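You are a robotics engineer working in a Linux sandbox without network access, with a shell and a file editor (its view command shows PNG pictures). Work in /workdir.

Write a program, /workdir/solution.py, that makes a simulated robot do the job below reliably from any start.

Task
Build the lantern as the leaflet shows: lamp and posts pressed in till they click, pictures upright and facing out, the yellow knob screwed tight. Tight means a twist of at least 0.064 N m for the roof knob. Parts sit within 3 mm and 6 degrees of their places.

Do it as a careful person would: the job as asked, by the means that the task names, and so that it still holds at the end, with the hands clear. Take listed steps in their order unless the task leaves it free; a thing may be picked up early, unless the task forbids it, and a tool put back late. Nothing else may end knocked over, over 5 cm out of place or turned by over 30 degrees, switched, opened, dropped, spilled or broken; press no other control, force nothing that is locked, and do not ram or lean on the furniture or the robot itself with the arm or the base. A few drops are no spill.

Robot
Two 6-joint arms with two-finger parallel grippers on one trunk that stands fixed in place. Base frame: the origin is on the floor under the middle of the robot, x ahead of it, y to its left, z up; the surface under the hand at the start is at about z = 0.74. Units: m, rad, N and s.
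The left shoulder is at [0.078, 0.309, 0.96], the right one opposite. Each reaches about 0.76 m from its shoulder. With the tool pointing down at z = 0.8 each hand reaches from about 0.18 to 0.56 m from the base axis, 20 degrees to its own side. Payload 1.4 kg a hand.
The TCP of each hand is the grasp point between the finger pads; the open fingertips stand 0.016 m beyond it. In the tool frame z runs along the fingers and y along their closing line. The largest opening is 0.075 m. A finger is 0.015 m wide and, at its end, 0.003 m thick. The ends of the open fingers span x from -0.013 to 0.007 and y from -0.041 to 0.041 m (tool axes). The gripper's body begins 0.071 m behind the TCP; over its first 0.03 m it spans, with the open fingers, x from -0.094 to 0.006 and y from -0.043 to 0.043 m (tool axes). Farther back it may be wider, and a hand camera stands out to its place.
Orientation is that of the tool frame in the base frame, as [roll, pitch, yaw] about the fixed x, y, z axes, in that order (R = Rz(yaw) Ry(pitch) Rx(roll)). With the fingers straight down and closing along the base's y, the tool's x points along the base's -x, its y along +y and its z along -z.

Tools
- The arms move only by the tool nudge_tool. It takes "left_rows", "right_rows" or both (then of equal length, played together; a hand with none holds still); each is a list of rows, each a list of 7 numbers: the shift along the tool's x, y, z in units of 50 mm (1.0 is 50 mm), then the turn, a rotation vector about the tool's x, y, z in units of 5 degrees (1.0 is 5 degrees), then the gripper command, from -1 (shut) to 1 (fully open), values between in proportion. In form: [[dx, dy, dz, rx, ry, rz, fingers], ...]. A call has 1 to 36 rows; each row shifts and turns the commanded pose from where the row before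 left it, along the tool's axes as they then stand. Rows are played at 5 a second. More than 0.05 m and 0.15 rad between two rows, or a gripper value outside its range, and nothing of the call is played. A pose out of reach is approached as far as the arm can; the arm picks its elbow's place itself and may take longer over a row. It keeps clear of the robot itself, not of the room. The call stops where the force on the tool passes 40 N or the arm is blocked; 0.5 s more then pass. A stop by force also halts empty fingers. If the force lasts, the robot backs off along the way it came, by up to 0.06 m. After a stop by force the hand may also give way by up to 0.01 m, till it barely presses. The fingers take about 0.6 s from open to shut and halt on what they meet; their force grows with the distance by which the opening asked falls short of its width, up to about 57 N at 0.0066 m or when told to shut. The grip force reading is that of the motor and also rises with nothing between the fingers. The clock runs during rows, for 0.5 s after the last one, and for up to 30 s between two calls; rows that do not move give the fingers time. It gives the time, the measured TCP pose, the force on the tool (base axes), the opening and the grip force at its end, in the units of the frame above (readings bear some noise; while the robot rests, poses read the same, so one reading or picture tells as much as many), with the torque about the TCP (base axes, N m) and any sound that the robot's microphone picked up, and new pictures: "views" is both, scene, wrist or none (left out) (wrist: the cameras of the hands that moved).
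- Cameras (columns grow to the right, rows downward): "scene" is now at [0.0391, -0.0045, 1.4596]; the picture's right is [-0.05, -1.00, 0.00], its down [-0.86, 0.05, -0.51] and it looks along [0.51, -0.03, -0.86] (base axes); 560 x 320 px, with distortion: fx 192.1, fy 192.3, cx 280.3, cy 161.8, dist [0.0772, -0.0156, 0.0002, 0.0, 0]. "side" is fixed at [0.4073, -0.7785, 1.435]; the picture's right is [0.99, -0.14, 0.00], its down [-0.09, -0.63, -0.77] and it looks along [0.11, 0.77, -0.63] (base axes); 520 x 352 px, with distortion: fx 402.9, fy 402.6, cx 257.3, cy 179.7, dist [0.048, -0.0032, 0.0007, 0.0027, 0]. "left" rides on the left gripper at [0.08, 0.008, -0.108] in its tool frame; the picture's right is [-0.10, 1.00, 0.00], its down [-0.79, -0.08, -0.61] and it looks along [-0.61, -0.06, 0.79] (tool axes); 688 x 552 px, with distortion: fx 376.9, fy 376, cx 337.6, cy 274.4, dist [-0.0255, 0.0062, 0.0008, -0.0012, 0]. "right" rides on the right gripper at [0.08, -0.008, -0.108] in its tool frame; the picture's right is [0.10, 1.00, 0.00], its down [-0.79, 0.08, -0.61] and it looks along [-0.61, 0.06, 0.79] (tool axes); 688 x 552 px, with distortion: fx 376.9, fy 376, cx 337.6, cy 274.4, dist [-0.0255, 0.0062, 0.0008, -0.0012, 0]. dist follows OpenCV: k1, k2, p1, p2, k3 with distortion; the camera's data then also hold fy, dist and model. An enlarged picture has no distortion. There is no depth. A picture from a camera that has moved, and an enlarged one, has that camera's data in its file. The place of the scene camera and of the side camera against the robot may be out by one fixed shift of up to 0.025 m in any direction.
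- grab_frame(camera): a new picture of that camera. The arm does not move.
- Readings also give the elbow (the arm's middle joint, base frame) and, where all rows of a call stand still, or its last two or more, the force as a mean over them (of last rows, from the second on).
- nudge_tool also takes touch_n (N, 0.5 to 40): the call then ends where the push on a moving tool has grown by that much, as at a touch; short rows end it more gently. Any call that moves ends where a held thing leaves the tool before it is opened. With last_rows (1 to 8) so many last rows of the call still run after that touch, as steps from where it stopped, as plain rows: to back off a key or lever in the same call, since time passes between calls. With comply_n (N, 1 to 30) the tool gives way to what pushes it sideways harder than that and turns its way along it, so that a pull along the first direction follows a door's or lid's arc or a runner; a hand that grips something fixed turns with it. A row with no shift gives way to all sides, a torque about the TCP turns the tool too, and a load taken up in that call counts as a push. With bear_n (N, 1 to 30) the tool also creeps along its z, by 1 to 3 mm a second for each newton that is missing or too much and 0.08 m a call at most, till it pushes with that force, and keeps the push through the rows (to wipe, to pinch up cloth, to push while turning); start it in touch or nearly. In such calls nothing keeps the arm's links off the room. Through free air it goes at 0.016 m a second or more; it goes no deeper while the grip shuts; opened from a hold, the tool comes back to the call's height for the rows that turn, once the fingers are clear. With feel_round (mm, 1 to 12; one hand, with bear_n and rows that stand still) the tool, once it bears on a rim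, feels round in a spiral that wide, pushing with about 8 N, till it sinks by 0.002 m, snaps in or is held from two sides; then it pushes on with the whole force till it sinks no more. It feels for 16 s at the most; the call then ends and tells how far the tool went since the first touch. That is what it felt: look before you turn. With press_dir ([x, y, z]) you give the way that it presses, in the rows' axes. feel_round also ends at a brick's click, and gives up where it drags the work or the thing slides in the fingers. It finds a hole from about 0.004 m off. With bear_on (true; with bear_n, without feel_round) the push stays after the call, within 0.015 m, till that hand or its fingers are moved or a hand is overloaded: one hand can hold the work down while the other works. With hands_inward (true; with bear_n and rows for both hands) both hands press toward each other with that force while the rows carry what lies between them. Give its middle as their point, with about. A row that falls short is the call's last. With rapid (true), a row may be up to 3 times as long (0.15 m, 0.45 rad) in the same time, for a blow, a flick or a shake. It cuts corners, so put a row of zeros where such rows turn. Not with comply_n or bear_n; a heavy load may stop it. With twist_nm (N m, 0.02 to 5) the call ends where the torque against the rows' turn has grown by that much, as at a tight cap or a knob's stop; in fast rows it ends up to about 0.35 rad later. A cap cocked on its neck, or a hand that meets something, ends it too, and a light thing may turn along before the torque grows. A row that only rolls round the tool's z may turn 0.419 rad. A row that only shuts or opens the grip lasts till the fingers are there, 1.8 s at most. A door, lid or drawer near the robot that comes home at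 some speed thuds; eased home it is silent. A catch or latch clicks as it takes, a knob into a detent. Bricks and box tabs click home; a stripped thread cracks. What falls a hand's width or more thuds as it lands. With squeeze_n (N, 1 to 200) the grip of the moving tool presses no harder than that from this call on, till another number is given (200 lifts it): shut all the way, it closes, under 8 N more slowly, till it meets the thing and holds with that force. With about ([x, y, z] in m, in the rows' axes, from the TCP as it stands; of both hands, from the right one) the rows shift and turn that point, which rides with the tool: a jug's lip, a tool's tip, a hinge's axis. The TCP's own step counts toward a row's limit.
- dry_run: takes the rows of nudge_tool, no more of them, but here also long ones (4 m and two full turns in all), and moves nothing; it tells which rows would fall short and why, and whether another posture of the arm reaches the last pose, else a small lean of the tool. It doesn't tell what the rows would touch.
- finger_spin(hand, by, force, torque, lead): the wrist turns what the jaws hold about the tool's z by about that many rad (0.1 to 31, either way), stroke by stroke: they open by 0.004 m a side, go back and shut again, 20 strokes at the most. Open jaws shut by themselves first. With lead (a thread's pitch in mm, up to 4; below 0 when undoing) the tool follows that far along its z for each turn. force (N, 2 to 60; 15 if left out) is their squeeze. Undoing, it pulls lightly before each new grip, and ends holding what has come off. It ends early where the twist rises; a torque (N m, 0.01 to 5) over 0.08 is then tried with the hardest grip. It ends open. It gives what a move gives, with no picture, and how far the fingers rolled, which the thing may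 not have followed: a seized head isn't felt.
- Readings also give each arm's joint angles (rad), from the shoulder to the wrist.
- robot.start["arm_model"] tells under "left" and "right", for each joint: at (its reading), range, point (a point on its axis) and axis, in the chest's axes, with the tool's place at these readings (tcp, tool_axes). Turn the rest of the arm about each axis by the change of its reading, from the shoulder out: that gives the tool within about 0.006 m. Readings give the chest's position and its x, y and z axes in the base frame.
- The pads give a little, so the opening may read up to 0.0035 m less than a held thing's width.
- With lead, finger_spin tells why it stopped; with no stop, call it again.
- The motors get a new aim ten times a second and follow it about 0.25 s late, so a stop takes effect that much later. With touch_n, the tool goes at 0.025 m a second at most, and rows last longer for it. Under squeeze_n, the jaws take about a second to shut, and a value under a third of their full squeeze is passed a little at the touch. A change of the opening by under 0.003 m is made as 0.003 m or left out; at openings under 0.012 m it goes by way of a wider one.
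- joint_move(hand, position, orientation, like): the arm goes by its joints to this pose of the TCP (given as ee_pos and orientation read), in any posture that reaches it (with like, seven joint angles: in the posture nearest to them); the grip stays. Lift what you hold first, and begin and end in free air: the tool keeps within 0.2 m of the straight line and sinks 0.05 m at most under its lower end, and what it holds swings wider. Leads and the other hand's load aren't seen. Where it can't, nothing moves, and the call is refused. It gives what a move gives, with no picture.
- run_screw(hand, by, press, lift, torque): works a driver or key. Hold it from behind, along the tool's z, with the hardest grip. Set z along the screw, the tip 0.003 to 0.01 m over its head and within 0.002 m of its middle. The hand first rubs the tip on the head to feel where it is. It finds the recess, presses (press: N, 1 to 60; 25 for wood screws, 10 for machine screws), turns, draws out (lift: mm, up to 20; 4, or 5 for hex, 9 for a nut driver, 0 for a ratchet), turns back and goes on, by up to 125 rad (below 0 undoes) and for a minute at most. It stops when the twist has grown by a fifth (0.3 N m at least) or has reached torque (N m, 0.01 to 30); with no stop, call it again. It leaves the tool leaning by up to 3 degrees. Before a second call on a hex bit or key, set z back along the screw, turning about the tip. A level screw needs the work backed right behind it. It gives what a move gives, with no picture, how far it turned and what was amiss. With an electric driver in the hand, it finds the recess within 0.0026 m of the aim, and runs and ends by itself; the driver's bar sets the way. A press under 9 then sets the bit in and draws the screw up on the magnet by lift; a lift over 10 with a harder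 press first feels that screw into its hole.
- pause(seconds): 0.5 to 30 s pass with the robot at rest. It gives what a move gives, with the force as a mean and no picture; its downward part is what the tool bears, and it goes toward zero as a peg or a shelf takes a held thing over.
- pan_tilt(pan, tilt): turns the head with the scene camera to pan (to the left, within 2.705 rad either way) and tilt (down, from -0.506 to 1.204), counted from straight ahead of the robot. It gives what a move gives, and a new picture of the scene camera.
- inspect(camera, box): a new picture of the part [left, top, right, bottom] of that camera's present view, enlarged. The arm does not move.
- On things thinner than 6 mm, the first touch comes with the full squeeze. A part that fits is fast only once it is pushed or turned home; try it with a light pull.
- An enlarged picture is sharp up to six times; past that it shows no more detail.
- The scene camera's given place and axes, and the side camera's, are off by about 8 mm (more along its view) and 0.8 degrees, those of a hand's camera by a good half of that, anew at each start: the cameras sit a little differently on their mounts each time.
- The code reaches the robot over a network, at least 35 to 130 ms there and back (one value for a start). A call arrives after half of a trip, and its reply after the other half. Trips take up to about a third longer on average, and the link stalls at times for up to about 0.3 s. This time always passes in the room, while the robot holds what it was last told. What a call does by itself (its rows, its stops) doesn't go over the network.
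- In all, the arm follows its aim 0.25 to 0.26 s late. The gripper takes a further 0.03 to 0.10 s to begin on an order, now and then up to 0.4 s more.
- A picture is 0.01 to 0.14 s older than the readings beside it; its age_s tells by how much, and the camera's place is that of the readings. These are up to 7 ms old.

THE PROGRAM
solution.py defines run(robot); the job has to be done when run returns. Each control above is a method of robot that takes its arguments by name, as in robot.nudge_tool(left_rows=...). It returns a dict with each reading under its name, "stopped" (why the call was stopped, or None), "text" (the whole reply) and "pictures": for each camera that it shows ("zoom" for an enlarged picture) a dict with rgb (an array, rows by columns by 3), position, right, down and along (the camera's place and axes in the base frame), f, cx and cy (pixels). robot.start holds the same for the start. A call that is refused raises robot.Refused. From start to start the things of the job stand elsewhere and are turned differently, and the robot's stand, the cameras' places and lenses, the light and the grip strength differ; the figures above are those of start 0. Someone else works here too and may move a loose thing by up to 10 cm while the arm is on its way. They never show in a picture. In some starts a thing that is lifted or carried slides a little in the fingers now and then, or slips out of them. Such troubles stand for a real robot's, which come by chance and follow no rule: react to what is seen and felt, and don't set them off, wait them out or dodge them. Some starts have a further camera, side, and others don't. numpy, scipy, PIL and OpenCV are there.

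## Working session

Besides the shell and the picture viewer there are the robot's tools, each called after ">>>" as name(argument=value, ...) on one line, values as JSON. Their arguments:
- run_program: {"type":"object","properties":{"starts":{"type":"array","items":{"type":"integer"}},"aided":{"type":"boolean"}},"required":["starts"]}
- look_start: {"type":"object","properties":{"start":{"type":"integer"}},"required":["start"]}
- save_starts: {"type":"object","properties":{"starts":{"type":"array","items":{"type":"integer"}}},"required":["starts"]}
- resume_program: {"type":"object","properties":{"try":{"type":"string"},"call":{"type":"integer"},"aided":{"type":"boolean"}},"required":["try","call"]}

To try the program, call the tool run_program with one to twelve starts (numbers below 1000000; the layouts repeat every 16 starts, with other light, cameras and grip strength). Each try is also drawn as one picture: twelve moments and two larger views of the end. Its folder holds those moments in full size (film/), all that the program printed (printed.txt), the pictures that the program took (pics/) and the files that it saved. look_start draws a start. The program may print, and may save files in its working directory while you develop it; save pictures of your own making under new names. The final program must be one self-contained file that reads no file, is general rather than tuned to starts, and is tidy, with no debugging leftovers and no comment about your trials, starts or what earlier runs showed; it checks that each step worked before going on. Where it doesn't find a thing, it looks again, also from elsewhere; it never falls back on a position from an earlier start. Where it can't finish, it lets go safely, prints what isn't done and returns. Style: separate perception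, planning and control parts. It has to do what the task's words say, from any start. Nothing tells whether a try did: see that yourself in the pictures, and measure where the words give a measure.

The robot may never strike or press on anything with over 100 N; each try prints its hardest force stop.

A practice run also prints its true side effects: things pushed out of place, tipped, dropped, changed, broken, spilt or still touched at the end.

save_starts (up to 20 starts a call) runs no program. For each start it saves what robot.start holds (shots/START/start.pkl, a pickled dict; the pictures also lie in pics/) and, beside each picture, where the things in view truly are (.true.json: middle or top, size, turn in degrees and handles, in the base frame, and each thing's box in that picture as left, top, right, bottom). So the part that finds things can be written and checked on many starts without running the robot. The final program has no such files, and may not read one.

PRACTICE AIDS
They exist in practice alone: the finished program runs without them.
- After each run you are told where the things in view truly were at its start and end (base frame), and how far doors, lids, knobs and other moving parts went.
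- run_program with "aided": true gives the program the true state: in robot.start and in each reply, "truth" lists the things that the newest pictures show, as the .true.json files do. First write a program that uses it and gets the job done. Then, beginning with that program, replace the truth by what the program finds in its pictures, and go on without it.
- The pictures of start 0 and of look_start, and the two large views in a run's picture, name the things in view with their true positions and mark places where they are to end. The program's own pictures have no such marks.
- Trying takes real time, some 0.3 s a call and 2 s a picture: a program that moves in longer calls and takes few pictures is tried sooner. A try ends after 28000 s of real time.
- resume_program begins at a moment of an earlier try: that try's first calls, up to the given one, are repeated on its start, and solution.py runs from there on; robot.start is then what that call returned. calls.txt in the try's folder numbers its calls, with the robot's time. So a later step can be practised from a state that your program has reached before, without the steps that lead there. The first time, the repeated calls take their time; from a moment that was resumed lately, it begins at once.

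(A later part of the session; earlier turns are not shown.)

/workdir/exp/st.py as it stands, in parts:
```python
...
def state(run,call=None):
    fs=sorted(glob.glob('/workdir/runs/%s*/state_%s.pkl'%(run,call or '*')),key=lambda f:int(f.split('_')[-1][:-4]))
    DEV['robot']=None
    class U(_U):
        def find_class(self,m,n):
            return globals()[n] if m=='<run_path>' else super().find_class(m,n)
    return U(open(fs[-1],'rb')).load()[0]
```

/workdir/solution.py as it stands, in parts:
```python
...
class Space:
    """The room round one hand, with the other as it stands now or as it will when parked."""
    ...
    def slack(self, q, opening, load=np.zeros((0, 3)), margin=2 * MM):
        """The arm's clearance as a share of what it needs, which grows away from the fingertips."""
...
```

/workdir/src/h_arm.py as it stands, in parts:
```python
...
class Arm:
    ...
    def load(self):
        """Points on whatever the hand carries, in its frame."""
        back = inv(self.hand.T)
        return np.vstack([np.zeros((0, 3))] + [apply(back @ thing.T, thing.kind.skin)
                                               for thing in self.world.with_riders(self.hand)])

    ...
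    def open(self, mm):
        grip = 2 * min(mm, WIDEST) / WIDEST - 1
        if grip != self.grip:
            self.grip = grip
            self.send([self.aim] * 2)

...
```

>>> run_program(starts=[0], aided=true)

```text
start 0: the program ran to its end; ended at 69 s after 507 calls; force stops 0; side effects: none; picture: runs/035_start0/film.png
truly, at the start (base frame, m): lantern base middle [0.39, -0.094, 0.753], turned 53.0 degrees; picture panel middle [0.5, -0.28, 0.789], turned -90.0 degrees; picture panel middle [0.56, -0.28, 0.789], turned -90.0 degrees; picture panel middle [0.5, -0.39, 0.789], turned -90.0 degrees; picture panel middle [0.56, -0.39, 0.789], turned -90.0 degrees; lantern roof middle [0.356, -0.31, 0.772], turned -94.0 degrees; corner post middle [0.53, 0.195, 0.798], turned -90.0 degrees; corner post middle [0.53, 0.145, 0.798], turned -90.0 degrees; corner post middle [0.53, 0.095, 0.798], turned -90.0 degrees; corner post middle [0.53, 0.045, 0.798], turned -90.0 degrees; candle lamp middle [0.374, 0.146, 0.758], turned -130.0 degrees; roof knob middle [0.608, 0.269, 0.752], turned 148.0 degrees
truly, at the end (base frame, m): lantern base middle [0.39, -0.094, 0.753], turned 53.0 degrees; picture panel middle [0.5, -0.28, 0.789], turned -90.0 degrees; picture panel middle [0.56, -0.28, 0.789], turned -90.0 degrees; picture panel middle [0.5, -0.39, 0.789], turned -90.0 degrees; picture panel middle [0.56, -0.39, 0.789], turned -90.0 degrees; lantern roof middle [0.356, -0.31, 0.772], turned -94.0 degrees; corner post middle [0.53, 0.195, 0.798], turned -90.0 degrees; corner post middle [0.53, 0.145, 0.798], turned -90.0 degrees; corner post middle [0.53, 0.095, 0.798], turned -90.0 degrees; corner post middle [0.53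, 0.045, 0.798], turned -90.0 degrees; candle lamp middle [0.374, 0.146, 0.758], turned -130.0 degrees; roof knob middle [0.608, 0.269, 0.752], turned 148.0 degrees
Traceback (most recent call last):
  File "solution.py", line 2176, in run
    if 'truth' in robot.start: truth(b)
                               ~~~~~^^^
  File "solution.py", line 2150, in truth
    near = min(b.world.known(), key=lambda th: norm(th.middle - t['centre']) + (th.kind.name != t['name'].split()[-1]))
ValueError: min() iterable argument is empty
END real 69s cpu 3s
```

```bash
cd /workdir && cat runs/035_start0/log.txt | head -8; python - <<'E'
import pickle,re,collections,numpy as np
np.set_printoptions(precision=2,suppress=True,linewidth=200)
o=pickle.load(open('runs/035_start0/dry.pkl','rb'))
c=collections.Counter(re.sub(r'[-\d.]+','#',t)[:260] for q,T,t in o)
for k,v in c.most_common(8): print(v,k)
for q,T,t in o:
    if 'meet' in t: print(q,T[:3,3],re.findall(r'row[s]? [\d, -]+',t)[:2], re.findall(r'would meet[^;.)]*',t)[:1])
E
```

```text
[0] ALL DONE
[6] [[-258.3  301.9]
 [-153.6  205.9]
 [   3.5  305.4]
 [-153.6  153.6]
 [   3.5  310.7]
 [-205.9  205.9]]
385 every row is in reach
18 right hand would fall short: row #, # (row #: the arm would meet the robot's body; short by # m and # rad; no clear posture reaches the last pose from here)
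17 right hand would fall short: row #, #, #, # (row #: the arm would meet the robot's body; short by # m and # rad; no clear posture reaches the last pose from here)
16 right hand would fall short: row # (row #: the arm would meet the robot's body; short by # m and # rad; no clear posture reaches the last pose from here; it does with the tool turned by [#, #, #] rad about the base axes)
9 right hand would fall short: row #, #, #, #, #, # (row #: the arm would meet the robot's body; short by # m and # rad; no clear posture reaches the last pose from here)
9 right hand would fall short: row #, #, # (row #: the arm would meet the robot's body; short by # m and # rad; no clear posture reaches the last pose from here)
8 right hand would fall short: row #, #, # (row #: the arm would meet the robot's body; short by # m and # rad; no clear posture reaches the last pose from here; it does with the tool turned by [#, #, #] rad about the base axes)
8 right hand would fall short: row #, #, #, #, #, #, # (row #: the arm would meet the robot's body; short by # m and # rad; no clear posture reaches the last pose from here)
[-0.3   1.44  2.81 -0.16  2.25 -0.28] [-0.06 -0.38  0.75] ['row 7, 8, 9, 10, 11, 12 ', 'row 7'] ["would meet the robot's body"]
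[ 1.25  0.69  1.92  1.48  1.87 -0.42] [ 0.17 -0.17  0.88] ['row 11, 12 ', 'row 11'] ["would meet the robot's body"]
[ 0.72 -0.84  2.58  1.14  1.73  0.95] [ 0.14 -0.22  0.91] ['row 11, 12 ', 'row 11'] ["would meet the robot's body"]
[ 1.23  0.52  2.55  0.53  0.47 -1.16] [-0.02 -0.13  0.79] ['row 8, 9, 10, 11, 12 ', 'row 8'] ["would meet the robot's body"]
[ 1.42  0.43  2.87 -1.07  2.55  0.94] [ 0.22 -0.03  0.81] ['row 10, 11, 12 ', 'row 10'] ["would meet the robot's body"]
[1.33 1.27 0.85 0.2  0.61 1.06] [0.05 0.32 0.85] ['row 11, 12 ', 'row 11'] ["would meet the robot's body"]
[-0.76  0.37  2.45  0.97  2.12  0.84] [ 0.08 -0.4   0.82] ['row 9, 10, 11, 12 ', 'row 9'] ["would meet the robot's body"]
[-0.8   0.61  2.44  0.65  2.19  1.11] [ 0.1  -0.43  0.75] ['row 11, 12 ', 'row 11'] ["would meet the robot's body"]
[ 0.13 -1.13  2.97  0.28  1.4   0.35] [ 0.27 -0.23  0.91] ['row 8, 9, 10, 11, 12 ', 'row 8'] ["would meet the robot's body"]
[0.47 0.43 2.26 1.07 1.47 0.1 ] [ 0.15 -0.23  0.84] ['row 11, 12 ', 'row 11'] ["would meet the robot's body"]
[ 1.34  0.98  1.72 -0.04  2.64 -1.81] [0.33 0.11 0.81] ['row 12 ', 'row 12'] ["would meet the robot's body"]
[-0.27  0.05  2.79  0.34  0.87 -1.02] [ 0.21 -0.26  0.78] ['row 10, 11, 12 ', 'row 10'] ["would meet the robot's body"]
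[-0.36 -1.15  2.99  0.84  2.33 -1.03] [ 0.09 -0.46  0.9 ] ['row 12 ', 'row 12'] ["would meet the robot's body"]
[ 0.03 -0.45  2.53  1.35  2.16 -1.72] [ 0.16 -0.43  0.95] ['row 11, 12 ', 'row 11'] ["would meet the robot's body"]
[-0.83 -0.7   2.93  1.44  2.48  0.86] [-0.05 -0.34  0.9 ] ['row 6, 7, 8, 9, 10, 11, 12 ', 'row 6'] ["would meet the robot's body"]
[1.23 0.63 1.91 1.27 0.57 1.74] [0.   0.03 0.9 ] ['row 11, 12 ', 'row 11'] ["would meet the robot's body"]
[ 1.45 -1.49  2.58  1.12  0.53 -0.98] [-0.05 -0.2   1.01] ['row 10, 11, 12 ', 'row 10'] ["would meet the robot's body"]
[ 1.44  0.24  2.67  0.7   1.85 -1.76] [ 0.16 -0.21  0.79] ['row 9, 10, 11, 12 ', 'row 9'] ["would meet the robot's body"]
[0.64 0.78 2.83 0.48 2.15 0.11] [ 0.07 -0.4   0.81] ['row 8, 9, 10, 11, 12 ', 'row 8'] ["would meet the robot's body"]
[ 1.27 -0.45  2.6   1.4   2.5   0.58] [ 0.18 -0.3   0.95] ['row 9, 10, 11, 12 ', 'row 9'] ["would meet the robot's body"]
[-0.11  0.6   2.5   0.57  0.71  1.66] [ 0.24 -0.16  0.81] ['row 12 ', 'row 12'] ["would meet the robot's body"]
[ 0.99  0.22  2.46  0.11  0.41 -1.5 ] [0.11 0.02 0.85] ['row 11, 12 ', 'row 11'] ["would meet the robot's body"]
[ 1.07 -1.24  2.8   1.28  2.21  1.6 ] [ 0.16 -0.26  0.88] ['row 9, 10, 11, 12 ', 'row 9'] ["would meet the robot's body"]
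[1.35 0.45 2.95 0.24 0.83 0.74] [-0.07 -0.25  0.81] ['row 7, 8, 9, 10, 11, 12 ', 'row 7'] ["would meet the robot's body"]
[0.43 0.21 2.53 0.96 2.38 0.73] [ 0.18 -0.35  0.85] ['row 11, 12 ', 'row 11'] ["would meet the robot's body"]
[-0.08  0.57  2.89 -0.79  2.56 -0.51] [ 0.22 -0.46  0.78] ['row 9, 10, 11, 12 ', 'row 9'] ["would meet the robot's body"]
[0.97 0.57 2.14 1.34 1.22 0.45] [ 0.07 -0.16  0.88] ['row 11, 12 ', 'row 11'] ["would meet the robot's body"]
[ 0.97 -0.88  2.66  1.18  1.47 -1.52] [ 0.15 -0.22  0.9 ] ['row 10, 11, 12 ', 'row 10'] ["would meet the robot's body"]
[ 0.75 -0.81  2.47  1.17  2.72  0.75] [ 0.23 -0.33  1.01] ['row 10, 11, 12 ', 'row 10'] ["would meet the robot's body"]
[-0.62  0.48  2.8   0.49  0.72  1.99] [ 0.22 -0.23  0.81] ['row 9, 10, 11, 12 ', 'row 9'] ["would meet the robot's body"]
[ 0.75  0.6   2.88  0.31  2.12 -1.51] [ 0.16 -0.37  0.77] ['row 9, 10, 11, 12 ', 'row 9'] ["would meet the robot's body"]
[-0.66 -0.04  2.38  1.21  1.89  0.76] [ 0.13 -0.38  0.89] ['row 12 ', 'row 12'] ["would meet the robot's body"]
[ 1.34 -0.26  2.96  0.69  2.32 -0.11] [ 0.18 -0.31  0.84] ['row 7, 8, 9, 10, 11, 12 ', 'row 7'] ["would meet the robot's body"]
[-0.61 -0.61  2.89  1.13  2.12 -1.28] [ 0.01 -0.42  0.88] ['row 9, 10, 11, 12 ', 'row 9'] ["would meet the robot's body"]
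[ 1.47  1.3   0.69  1.33  2.42 -0.42] [0.24 0.14 0.82] ['row 12 ', 'row 12'] ["would meet the robot's body"]
[-0.36  0.97  2.91  0.01  2.59 -0.56] [-0.   -0.44  0.81] ['row 7, 8, 9, 10, 11, 12 ', 'row 7'] ["would meet the robot's body"]
[-0.02 -0.45  2.61  0.88  2.51  0.69] [ 0.19 -0.42  0.92] ['row 10, 11, 12 ', 'row 10'] ["would meet the robot's body"]
[-0.38 -0.43  2.87  1.42  2.4   0.35] [-0.03 -0.39  0.93] ['row 6, 7, 8, 9, 10, 11, 12 ', 'row 6'] ["would meet the robot's body"]
[-0.69  0.84  2.99 -1.42  2.68 -1.65] [ 0.09 -0.55  0.83] ['row 12 ', 'row 12'] ["would meet the robot's body"]
[0.99 0.11 2.35 0.34 1.07 0.39] [ 0.13 -0.01  0.86] ['row 12 ', 'row 12'] ["would meet the robot's body"]
[ 1.17 -0.01  2.97 -0.14  2.2   1.26] [ 0.19 -0.16  0.77] ['row 9, 10, 11, 12 ', 'row 9'] ["would meet the robot's body"]
[0.86 0.31 2.44 0.47 1.76 0.25] [ 0.2  -0.17  0.77] ['row 12 ', 'row 12'] ["would meet the robot's body"]
[ 0.11  0.26  2.87  0.61  2.04 -1.41] [ 0.1  -0.41  0.81] ['row 7, 8, 9, 10, 11, 12 ', 'row 7'] ["would meet the robot's body"]
[ 0.21 -0.65  2.94  0.59  1.84 -0.5 ] [ 0.18 -0.34  0.82] ['row 10, 11, 12 ', 'row 10'] ["would meet the robot's body"]
[ 1.02 -0.55  2.85  0.78  1.07 -0.82] [ 0.06 -0.2   0.83] ['row 10, 11, 12 ', 'row 10'] ["would meet the robot's body"]
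[0.05 0.57 2.91 0.33 0.95 1.46] [ 0.07 -0.17  0.79] ['row 9, 10, 11, 12 ', 'row 9'] ["would meet the robot's body"]
[-0.8   0.3   2.48  1.15  1.87 -1.84] [ 0.06 -0.43  0.84] ['row 11, 12 ', 'row 11'] ["would meet the robot's body"]
[ 0.76 -0.07  2.69  0.72  1.85  1.35] [ 0.15 -0.22  0.8 ] ['row 10, 11, 12 ', 'row 10'] ["would meet the robot's body"]
[-0.27 -0.68  2.85  1.07  0.95  0.62] [ 0.13 -0.2   0.89] ['row 9, 10, 11, 12 ', 'row 9'] ["would meet the robot's body"]
[ 1.32  0.86  1.9   1.09  2.54 -0.4 ] [ 0.26 -0.11  0.84] ['row 12 ', 'row 12'] ["would meet the robot's body"]
[ 0.06 -1.39  2.83  1.3   0.65  1.64] [ 0.1  -0.14  0.97] ['row 9, 10, 11, 12 ', 'row 9'] ["would meet the robot's body"]
[-0.62  0.54  2.21  1.24  2.24 -0.66] [ 0.1  -0.48  0.89] ['row 12 ', 'row 12'] ["would meet the robot's body"]
[ 1.32  0.33  2.53 -0.55  1.43 -1.47] [0.18 0.09 0.82] ['row 11, 12 ', 'row 11'] ["would meet the robot's body"]
[ 1.34  0.71  2.92 -0.67  0.52  0.36] [-0.06 -0.15  0.77] ['row 8, 9, 10, 11, 12 ', 'row 8'] ["would meet the robot's body"]
[ 1.42  0.11  2.17  0.86  1.59 -0.86] [ 0.13 -0.06  0.87] ['row 12 ', 'row 12'] ["would meet the robot's body"]
[ 1.31 -0.87  2.97  1.07  0.43 -0.83] [-0.07 -0.24  0.89] ['row 6, 7, 8, 9, 10, 11, 12 ', 'row 6'] ["would meet the robot's body"]
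[ 1.36  0.39  2.24  0.98  0.49 -1.52] [-0.02 -0.07  0.85] ['row 9, 10, 11, 12 ', 'row 9'] ["would meet the robot's body"]
[-0.69 -1.06  2.43  1.34  2.2   0.26] [ 0.06 -0.41  0.98] ['row 10, 11, 12 ', 'row 10'] ["would meet the robot's body"]
[1.36 1.11 0.82 0.17 1.62 1.88] [0.18 0.41 0.94] ['row 12 ', 'row 12'] ['would meet the other arm']
[ 1.02 -1.15  2.84  1.02  1.08  0.6 ] [ 0.02 -0.18  0.89] ['row 9, 10, 11, 12 ', 'row 9'] ["would meet the robot's body"]
[ 0.34 -0.79  2.95  0.9   2.78 -1.26] [ 0.18 -0.44  0.96] ['row 12 ', 'row 12'] ["would meet the robot's body"]
[1.47 0.47 2.58 0.79 0.66 0.44] [-0.07 -0.2   0.86] ['row 7, 8, 9, 10, 11, 12 ', 'row 7'] ["would meet the robot's body"]
[-0.65 -1.37  2.99  1.23  0.47  0.8 ] [ 0.17 -0.18  0.94] ['row 8, 9, 10, 11, 12 ', 'row 8'] ["would meet the robot's body"]
[-0.76  0.66  2.27  1.33  1.88 -1.36] [ 0.06 -0.43  0.85] ['row 11, 12 ', 'row 11'] ["would meet the robot's body"]
[ 1.14  0.52  2.08  0.14  1.56 -0.84] [0.25 0.05 0.78] ['row 12 ', 'row 12'] ["would meet the robot's body"]
[1.28 0.91 1.77 0.75 0.91 1.21] [0.03 0.05 0.76] ['row 10, 11, 12 ', 'row 10'] ["would meet the robot's body"]
[0.59 0.43 2.4  0.82 0.97 1.04] [ 0.12 -0.11  0.83] ['row 10, 11, 12 ', 'row 10'] ["would meet the robot's body"]
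[0.01 0.87 2.87 0.57 1.16 0.85] [-0.01 -0.2   0.84] ['row 7, 8, 9, 10, 11, 12 ', 'row 7'] ["would meet the robot's body"]
[-0.53  0.94  2.94 -1.49  0.61  1.14] [ 0.31 -0.26  0.78] ['row 11, 12 ', 'row 11'] ["would meet the robot's body"]
[ 0.75 -0.43  2.7   0.98  0.45 -0.71] [ 0.03 -0.14  0.92] ['row 8, 9, 10, 11, 12 ', 'row 8'] ["would meet the robot's body"]
[ 0.13 -1.    2.97  1.25  0.62 -1.41] [ 0.07 -0.19  0.86] ['row 8, 9, 10, 11, 12 ', 'row 8'] ["would meet the robot's body"]
[ 1.39  0.45  2.04 -0.19  1.5   1.37] [0.09 0.2  0.88] ['row 12 ', 'row 12'] ["would meet the robot's body"]
[-0.45 -0.29  2.89  0.37  0.85  1.49] [ 0.25 -0.23  0.87] ['row 12 ', 'row 12'] ["would meet the robot's body"]
[-0.47 -0.65  2.81  0.51  1.73  0.27] [ 0.2  -0.39  0.85] ['row 9, 10, 11, 12 ', 'row 9'] ["would meet the robot's body"]
[ 1.49  0.89  0.87  1.12  1.89 -1.71] [0.2  0.23 0.93] ['row 12 ', 'row 12'] ['would meet the other arm']
[1.39 0.67 1.35 0.87 1.79 1.96] [0.15 0.2  0.88] ['row 12 ', 'row 12'] ["would meet the robot's body"]
[-0.73  0.31  2.43  1.07  1.09  0.68] [ 0.2  -0.29  0.87] ['row 11, 12 ', 'row 11'] ["would meet the robot's body"]
[ 1.32 -0.12  2.45  0.72  1.47  1.91] [ 0.06 -0.05  0.86] ['row 11, 12 ', 'row 11'] ["would meet the robot's body"]
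[ 0.9  -1.02  2.81  0.48  1.92  0.48] [ 0.22 -0.16  0.92] ['row 9, 10, 11, 12 ', 'row 9'] ["would meet the robot's body"]
[-0.58  0.72  2.76  0.68  2.45 -1.43] [ 0.01 -0.45  0.84] ['row 6, 7, 8, 9, 10, 11, 12 ', 'row 6'] ["would meet the robot's body"]
[-0.59 -0.38  2.96  0.57  2.7   0.04] [ 0.03 -0.46  0.88] ['row 7, 8, 9, 10, 11, 12 ', 'row 7'] ["would meet the robot's body"]
[ 1.12  0.03  2.97 -0.15  1.89 -1.54] [ 0.23 -0.17  0.78] ['row 10, 11, 12 ', 'row 10'] ["would meet the robot's body"]
[ 1.23 -1.06  2.87  0.79  0.66 -0.73] [-0.01 -0.15  0.9 ] ['row 8, 9, 10, 11, 12 ', 'row 8'] ["would meet the robot's body"]
[ 0.8   0.59  2.07  0.87  0.4  -1.  ] [ 0.13 -0.03  0.84] ['row 12 ', 'row 12'] ["would meet the robot's body"]
[ 0.73 -1.    2.96  1.41  0.74  0.29] [-0.05 -0.22  0.9 ] ['row 6, 7, 8, 9, 10, 11, 12 ', 'row 6'] ["would meet the robot's body"]
[ 1.02  0.42  2.58  1.14  2.2  -1.82] [ 0.21 -0.31  0.86] ['row 11, 12 ', 'row 11'] ["would meet the robot's body"]
[-0.41 -0.64  2.97  0.91  2.7   0.57] [ 0.03 -0.44  0.88] ['row 6, 7, 8, 9, 10, 11, 12 ', 'row 6'] ["would meet the robot's body"]
[ 1.39  1.11  1.65 -0.84  1.1   1.97] [0.06 0.31 0.82] ['row 11, 12 ', 'row 11'] ["would meet the robot's body"]
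[1.04 0.65 2.13 0.64 2.63 0.57] [ 0.3  -0.16  0.8 ] ['row 12 ', 'row 12'] ["would meet the robot's body"]
[-0.36 -1.04  2.82  0.88  2.08  0.29] [ 0.14 -0.4   0.88] ['row 7, 8, 9, 10, 11, 12 ', 'row 7'] ["would meet the robot's body"]
[ 1.21  0.46  1.97  0.79  1.13 -1.12] [ 0.14 -0.    0.81] ['row 11, 12 ', 'row 11'] ["would meet the robot's body"]
[ 0.5   0.5   2.75  0.26  2.72 -1.39] [ 0.26 -0.38  0.85] ['row 12 ', 'row 12'] ["would meet the robot's body"]
[-0.85 -0.16  2.86  1.02  0.48 -1.33] [ 0.17 -0.23  0.87] ['row 10, 11, 12 ', 'row 10'] ["would meet the robot's body"]
[0.17 0.49 2.59 0.24 0.73 0.87] [ 0.19 -0.13  0.8 ] ['row 12 ', 'row 12'] ["would meet the robot's body"]
[ 1.3   1.07  2.06  1.08  2.2  -0.01] [ 0.18 -0.22  0.78] ['row 10, 11, 12 ', 'row 10'] ["would meet the robot's body"]
[0.83 0.6  2.03 1.39 1.75 1.89] [ 0.16 -0.17  0.83] ['row 11, 12 ', 'row 11'] ["would meet the robot's body"]
[-0.98 -0.09  2.93  0.82  1.    1.67] [ 0.18 -0.26  0.84] ['row 9, 10, 11, 12 ', 'row 9'] ["would meet the robot's body"]
[ 0.84 -1.46  2.95  0.76  1.44 -0.65] [ 0.17 -0.18  0.89] ['row 9, 10, 11, 12 ', 'row 9'] ["would meet the robot's body"]
[-0.06  0.46  2.61  0.58  0.88  0.53] [ 0.16 -0.18  0.81] ['row 11, 12 ', 'row 11'] ["would meet the robot's body"]
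[ 1.43  0.56  2.85  0.75  0.86 -0.51] [-0.04 -0.34  0.85] ['row 6, 7, 8, 9, 10, 11, 12 ', 'row 6'] ["would meet the robot's body"]
[ 0.69  0.42  2.85 -0.01  0.56  0.2 ] [ 0.04 -0.13  0.8 ] ['row 10, 11, 12 ', 'row 10'] ["would meet the robot's body"]
[-0.27 -0.29  2.71  0.74  1.61 -0.93] [ 0.17 -0.37  0.83] ['row 11, 12 ', 'row 11'] ["would meet the robot's body"]
[ 0.18  1.04  2.85 -1.07  0.37  1.85] [ 0.19 -0.1   0.79] ['row 12 ', 'row 12'] ["would meet the robot's body"]
[ 1.44 -1.06  2.91  1.07  2.04  1.59] [ 0.11 -0.21  0.84] ['row 8, 9, 10, 11, 12 ', 'row 8'] ["would meet the robot's body"]
[1.28 0.1  2.15 0.57 1.52 0.84] [0.11 0.02 0.88] ['row 12 ', 'row 12'] ["would meet the robot's body"]
[ 0.66  0.87  2.95  0.55  1.27 -1.95] [-0.03 -0.36  0.8 ] ['row 6, 7, 8, 9, 10, 11, 12 ', 'row 6'] ["would meet the robot's body"]
[ 0.96 -0.17  2.8   0.1   1.71  1.2 ] [ 0.18 -0.1   0.8 ] ['row 12 ', 'row 12'] ["would meet the robot's body"]
[-0.46 -1.1   2.46  1.38  1.83  1.44] [ 0.15 -0.34  0.96] ['row 11, 12 ', 'row 11'] ["would meet the robot's body"]
[-0.65  0.73  2.85 -0.72  2.75  0.3 ] [ 0.09 -0.51  0.75] ['row 7, 8, 9, 10, 11, 12 ', 'row 7'] ["would meet the robot's body"]
[ 1.27  0.63  3.   -0.94  0.42 -1.88] [-0.01 -0.06  0.77] ['row 9, 10, 11, 12 ', 'row 9'] ["would meet the robot's body"]
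[ 0.4  -1.3   2.87  1.17  1.77 -0.99] [ 0.16 -0.33  0.87] ['row 8, 9, 10, 11, 12 ', 'row 8'] ["would meet the robot's body"]
[ 1.38  0.15  2.63 -0.34  2.46  1.33] [0.22 0.01 0.84] ['row 10, 11, 12 ', 'row 10'] ["would meet the robot's body"]
[ 1.14  0.45  2.58  0.2   0.64 -0.61] [ 0.02 -0.1   0.77] ['row 9, 10, 11, 12 ', 'row 9'] ["would meet the robot's body"]
[0.47 0.84 2.64 0.58 0.94 0.26] [ 0.02 -0.2   0.8 ] ['row 9, 10, 11, 12 ', 'row 9'] ["would meet the robot's body"]
[ 0.94  0.05  2.88 -0.41  1.76 -1.23] [ 0.27 -0.13  0.8 ] ['row 12 ', 'row 12'] ["would meet the robot's body"]
```

```bash
cd /workdir && cat exp/st.py && python - <<'E'
exec(open('exp/st.py').read())
b=state('035'); w=b.world; h=w.hands['right']
o=pickle.load(open('runs/035_start0/dry.pkl','rb'))
sp=Space(w,h); np.set_printoptions(precision=2)
import re
n=0
for q,T,t in o:
    s=sp.slack(q,75)
    bad='meet' in t
    if bad and s>0.9: print('MISSED',q,T[:3,3],round(s,2),re.findall(r'short by [^;]*',t))
    if not bad and s<0.9 and T[2,3]>.8: n+=1
print(n)
E
grep -B12 "would mee" runs/033_start0/log.txt | cut -c1-140 | tail -8; grep -n "viewpoints" -A6 runs/033_start0/solution.py | tail -12 | cut -c1-200
```

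```text
import glob,sys
exec(compile(''.join(open(f).read() for f in sorted(glob.glob('/workdir/src/*.py'))+['/workdir/exp/dev.py']),'sol','exec'))
def say(*a): print(*a)
def state(run,call=None):
    fs=sorted(glob.glob('/workdir/runs/%s*/state_%s.pkl'%(run,call or '*')),key=lambda f:int(f.split('_')[-1][:-4]))
    DEV['robot']=None
    class U(_U):
        def find_class(self,m,n):
            return globals()[n] if m=='<run_path>' else super().find_class(m,n)
    return U(open(fs[-1],'rb')).load()[0]
MISSED [ 0.03 -0.45  2.53  1.35  2.16 -1.72] [ 0.16 -0.43  0.95] 3.38 ['short by 0.004 m and 0.192 rad']
MISSED [ 1.45 -1.49  2.58  1.12  0.53 -0.98] [-0.05 -0.2   1.01] 4.29 ['short by 0.016 m and 0.122 rad']
MISSED [ 1.27 -0.45  2.6   1.4   2.5   0.58] [ 0.18 -0.3   0.95] 2.69 ['short by 0.009 m and 0.209 rad']
MISSED [ 0.75 -0.81  2.47  1.17  2.72  0.75] [ 0.23 -0.33  1.01] 4.29 ['short by 0.004 m and 0.07 rad']
MISSED [-0.69 -1.06  2.43  1.34  2.2   0.26] [ 0.06 -0.41  0.98] 3.88 ['short by 0.005 m and 0.017 rad']
MISSED [-0.46 -1.1   2.46  1.38  1.83  1.44] [ 0.15 -0.34  0.96] 4.29 ['short by 0.011 m and 0.105 rad']
44
[649]     v050 right post NOT SEEN 0.00/0 [] [0. 0. 0.] [0. 0. 0.]
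[649]     v051 right post ok 1.00/68 [1] [-0.   0.1  0. ] [ 0.2  0.2 -0.1]
[649]     v052 right post NOT SEEN 0.00/0 [] [0. 0. 0.] [0. 0. 0.]
[649]     v053 right post ok 1.00/160 [1] [ 0.1 -0.2 -0. ] [-0.1  0.1  0.1]
[649]     v054 right roof ok 0.91/247 [6] [-0.9 -0.6  0.3] [-0.   0.1  0. ]
[649]     v055 right knob ok 0.83/110 [5] [-0.8 -0.5 -0. ] [ 0.4 -0.3  0. ]
[650]     v056 right knob ok 0.87/114 [4] [-0.4 -0.5 -0. ] [-0.1 -0.4 -0. ]
[651]     >> nudge_tool ['right hand out of reach, approached as far as the arm can: row 2 (row 2: the arm would mee']
1810-                self.park(but=self.arms[hand])
1811-                self.arms[hand].open(WIDEST)
1812-                self.arms[hand].travel(q, 20 * MM)
1813-                if eyes.find(eyes.picture(hand.side), thing):
--
2197:        a.open(75); P=b.planner.viewpoints(hh,w.base.middle+EZ*.08,25*MM,(.27,.33,.4)); seen=[]
2198-        mount=w.cameras[hh.side].local; C=[(hh.forward(q)@mount)[:3,3] for q in P]
2199-        for i in range(4):
2200-            k=max(range(len(P)),key=lambda k:min([norm(C[k]-c) for c in seen],default=0)-1.5*C[k][2]); seen.append(C[k])
2201-            try: a.travel(P[k],20*MM)
2202-            except Setback: continue
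2203-            b.eyes.look(hh.side,[w.base,*w.posts,w.roof,w.knob]); b.eyes.look(hh.side,[w.knob])
```

```bash
cd /workdir && for r in 031 032; do echo == $r; sed -n '/^def tk/,$p' runs/${r}_start0/solution.py | tail -n +5 | cut -c1-220; done; grep -v "  v[0-9]" runs/031_start0/log.txt | cut -c1-170 | head -14;  grep -v "  v[0-9]" runs/032_start0/log.txt | cut -c1-150 | head -24
```

```text
== 031
def extra(b):
    w=b.world; h=w.hands['right']; arm=b.arms[h]; tk(); knob=w.knob
    def tool(yaw,z): return pose(apply(w.roof.T,(0,0,z)),rot(EZ*yaw)@DOWN)
    yaw1=yaw_of(h.T@pose(R=DOWN))+0.15; yaw0=yaw1+3.4
    arm.relax(); arm.open(36); knob.put(Frame(at(0,0,62)),w.roof); knob.loosen(spread((.3,.3,1),1),knob.T)
    for k in range(7):
        z=knob.local[2,3]+18*MM
        arm.glide([arm.posture(tool(y,z+3*MM)) for y in np.linspace(yaw_of(h.T@pose(R=DOWN)),yaw0,28)])
        h.loosen(); knob.loosen(spread((0,0,1),0),knob.T); b.eyes.look('right',[w.roof,knob]); z=knob.local[2,3]+18*MM
        arm.settle(tool(yaw0,z),1.5*MM,np.zeros(3))
        arm.grip=-1.0; arm.send([arm.aim]*2,squeeze_n=15); say('stroke',k,'knob',knob.local[:3,3]/MM,'width',h.width); checkpoint(b,15)
        try:
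            for a,c in zip(np.linspace(yaw0,yaw1,3),np.linspace(yaw0,yaw1,3)[1:]):
                arm.glide([arm.posture(tool(y,z)) for y in np.linspace(a,c,21)[1:]],False,3.0,twist_nm=0.15)
                say('  lag',arm.lag()*1e3,DEV['last']['right_moment'],(h.T-tool(c,z))[:3,3]/MM,h.q[5],h.width)
        except Setback: say('stopped',h.q[5],DEV['last']['right_moment'])
        tk(); arm.relax(); arm.open(36)
LAST=15; RESUME='/workdir/runs/029_start0/state_476.pkl'; KEEP=True
== 032
def extra(b):
    w=b.world; h=w.hands['right']; arm=b.arms[h]; tk(); knob=w.knob
    def tool(yaw,z): return pose(apply(w.roof.T,(0,0,z)),rot(EZ*yaw)@DOWN)
    yaw0=yaw_of(h.T@pose(R=DOWN)); yaw1=yaw0-3.4
    arm.relax(); arm.open(36); knob.loosen(spread((.3,.3,1),1),knob.T)
    for k in range(9):
        z=knob.local[2,3]+18*MM
        arm.glide([arm.posture(tool(y,z+3*MM)) for y in np.linspace(yaw_of(h.T@pose(R=DOWN)),yaw0,28)])
        h.loosen(); knob.loosen(spread((0,0,1),0),knob.T); b.eyes.look('right',[w.roof,knob]); z=knob.local[2,3]+18*MM
        arm.settle(tool(yaw0,z),1.5*MM,np.zeros(3))
        arm.grip=-1.0; arm.send([arm.aim]*2,squeeze_n=15); say('stroke',k,'knob',knob.local[:3,3]/MM,'width',h.width); checkpoint(b,15)
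        try:
            for a,c in zip(np.linspace(yaw0,yaw1,3),np.linspace(yaw0,yaw1,3)[1:]):
                arm.glide([arm.posture(tool(y,z)) for y in np.linspace(a,c,21)[1:]],False,3.0,twist_nm=0.15)
                say('  lag',arm.lag()*1e3,DEV['last']['right_moment'],(h.T-tool(c,z))[:3,3]/MM,h.q[5],h.width)
        except Setback: say('stopped',h.q[5],DEV['last']['right_moment'])
        tk(); arm.relax(); arm.open(36)
LAST=15; RESUME='/workdir/runs/031_start0/state_537.pkl'; KEEP=True
[476] ALL DONE
[477]    truth [('base', [0.304, -0.104, 0.753], 32.0, 0), ('roof', [0.304, -0.103, 0.883], -58.0, 1), ('knob', [0.303, -0.103, 0.929], 80.0, 1)]
[482]     settle [1.2] [ 1.  -0.6  0.9] [ 0.  -0.1 -0.8]
[483] stroke 0 knob [ 0.1 -0.2 61.6] width 0.0255
[484]   lag [ -5.9  23.4 -12.1  -6.   -8.5  10.6] [-0.05, 0.03, 0.05] [-1.7 -1.3 -1.6] -0.3937972848627052 0.0255
[485]   lag [ -7.9  -8.   18.8 -13.8  12.8   9.1] [0.0, 0.0, 0.06] [-1.3  0.3 -1.7] 1.1341104133014326 0.0255
[486]    truth [('base', [0.304, -0.104, 0.753], 32.0, 0), ('roof', [0.304, -0.104, 0.883], -58.0, 0), ('knob', [0.304, -0.104, 0.928], -113.0, 0)]
[491]     settle [1.] [ 0.3 -0.9 -1.1] [ 0.1 -0.  -0.4]
[492] stroke 1 knob [ 0.1 -0.2 61.1] width 0.0243
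[493]   lag [ -2.5  12.3  -4.2 -11.8   5.9   9.7] [0.01, 0.01, 0.11] [-1.6 -0.1 -2.5] -0.39800661213146354 0.0243
[494]   lag [ -9.4 -14.3  22.5 -17.4  25.2   3.3] [0.15, 0.05, 0.03] [-1.4  1.6 -1.8] 1.134109671728465 0.0243
[495]    truth [('base', [0.304, -0.104, 0.753], 32.0, 0), ('roof', [0.304, -0.103, 0.884], -58.0, 1), ('knob', [0.304, -0.103, 0.928], 53.0, 1)]
[500]     settle [0.2] [0.1 0.2 0.4] [-0.3 -0.1  0.3]
[501] stroke 2 knob [ 0.2 -0.2 60.6] width 0.0253
[537] ALL DONE
[538]    truth [('base', [0.304, -0.104, 0.753], 32.0, 0), ('roof', [0.304, -0.103, 0.883], -58.0, 0), ('knob', [0.304, -0.103, 0.925], -1.0, 0)]
[543]     settle [1.3] [-0.   1.3 -0.1] [-0.2  0.2  0.6]
[544] stroke 0 knob [ 0.2 -0.2 58. ] width 0.0243
[545]   lag [ -1.7  17.7  -2.4 -15.6  -1.1   8.5] [-0.05, 0.15, 0.03] [-1.8 -1.  -1.3] -0.39991224886543747 0.0243
[546]   lag [ -5.3  -8.   20.8 -17.8  21.6  10.9] [0.24, -0.1, 0.03] [-1.5  0.5 -1.8] 1.1221544215724302 0.0243
[547]    truth [('base', [0.304, -0.104, 0.753], 32.0, 0), ('roof', [0.304, -0.103, 0.883], -58.0, 0), ('knob', [0.304, -0.103, 0.924], 163.0, 0)]
[552]     settle [1.] [-0.9  0.1  1.1] [ 0.2 -0.2  0. ]
[553] stroke 1 knob [ 0.2 -0.2 57.3] width 0.0251
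[554]   lag [ -5.   20.3   0.2 -19.9   1.9   7.5] [-0.01, 0.07, 0.09] [-1.6 -1.3 -0.6] -0.39814275710872143 0.0251
[555]   lag [ -5.4  -2.5  19.2 -18.6  25.2   8.7] [0.17, 0.06, 0.03] [-1.3 -0.2 -1. ] 1.1270041963650246 0.0251
[556]    truth [('base', [0.304, -0.104, 0.753], 32.0, 0), ('roof', [0.304, -0.104, 0.883], -58.0, 0), ('knob', [0.304, -0.104, 0.924], -30.0, 0)]
[561] stroke 2 knob [ 0.2 -0.3 56.6] width 0.0251
[562]   lag [ -4.3  21.3   2.8 -19.4   5.7   6.5] [0.12, 0.08, 0.05] [-1.  -0.4  1.4] -0.39767736887703026 0.0249
[563]   lag [ -5.4  -3.6  25.7 -24.   26.1   8.8] [0.06, -0.01, 0.08] [-0.9  0.3  1. ] 1.1264413092096952 0.0249
[564]    truth [('base', [0.304, -0.104, 0.753], 32.0, 0), ('roof', [0.304, -0.104, 0.883], -58.0, 0), ('knob', [0.304, -0.104, 0.923], 135.0, 0)]
[569]     settle [0.5] [-0.4 -0.2  0.1] [ 0.1 -0.1 -0.1]
[570] stroke 3 knob [ 0.2 -0.3 56. ] width 0.0245
[571]   lag [ -3.9  18.6  -2.3 -15.1   4.1  11.1] [0.0, 0.16, 0.04] [-1.7 -0.3 -0.8] -0.40524255832429085 0.0243
[572]   lag [ -2.7  -6.6  20.6 -17.   27.2  10.5] [0.19, -0.06, 0.02] [-1.   0.3 -0.9] 1.1209801656585707 0.0245
[573]    truth [('base', [0.304, -0.104, 0.753], 32.0, 0), ('roof', [0.304, -0.104, 0.883], -58.0, 0), ('knob', [0.304, -0.103, 0.922], -56.0, 0)]
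[578]     settle [0.7] [0.4 0.6 0.2] [ 0.  -0.   0.2]
[579] stroke 4 knob [ 0.2 -0.3 55.4] width 0.0253
[580]   lag [ -2.8  17.1  -2.3 -15.7   6.5   5.7] [-0.09, 0.0, 0.05] [-1.7 -1.4 -1. ] -0.4013697425357451 0.0253
```

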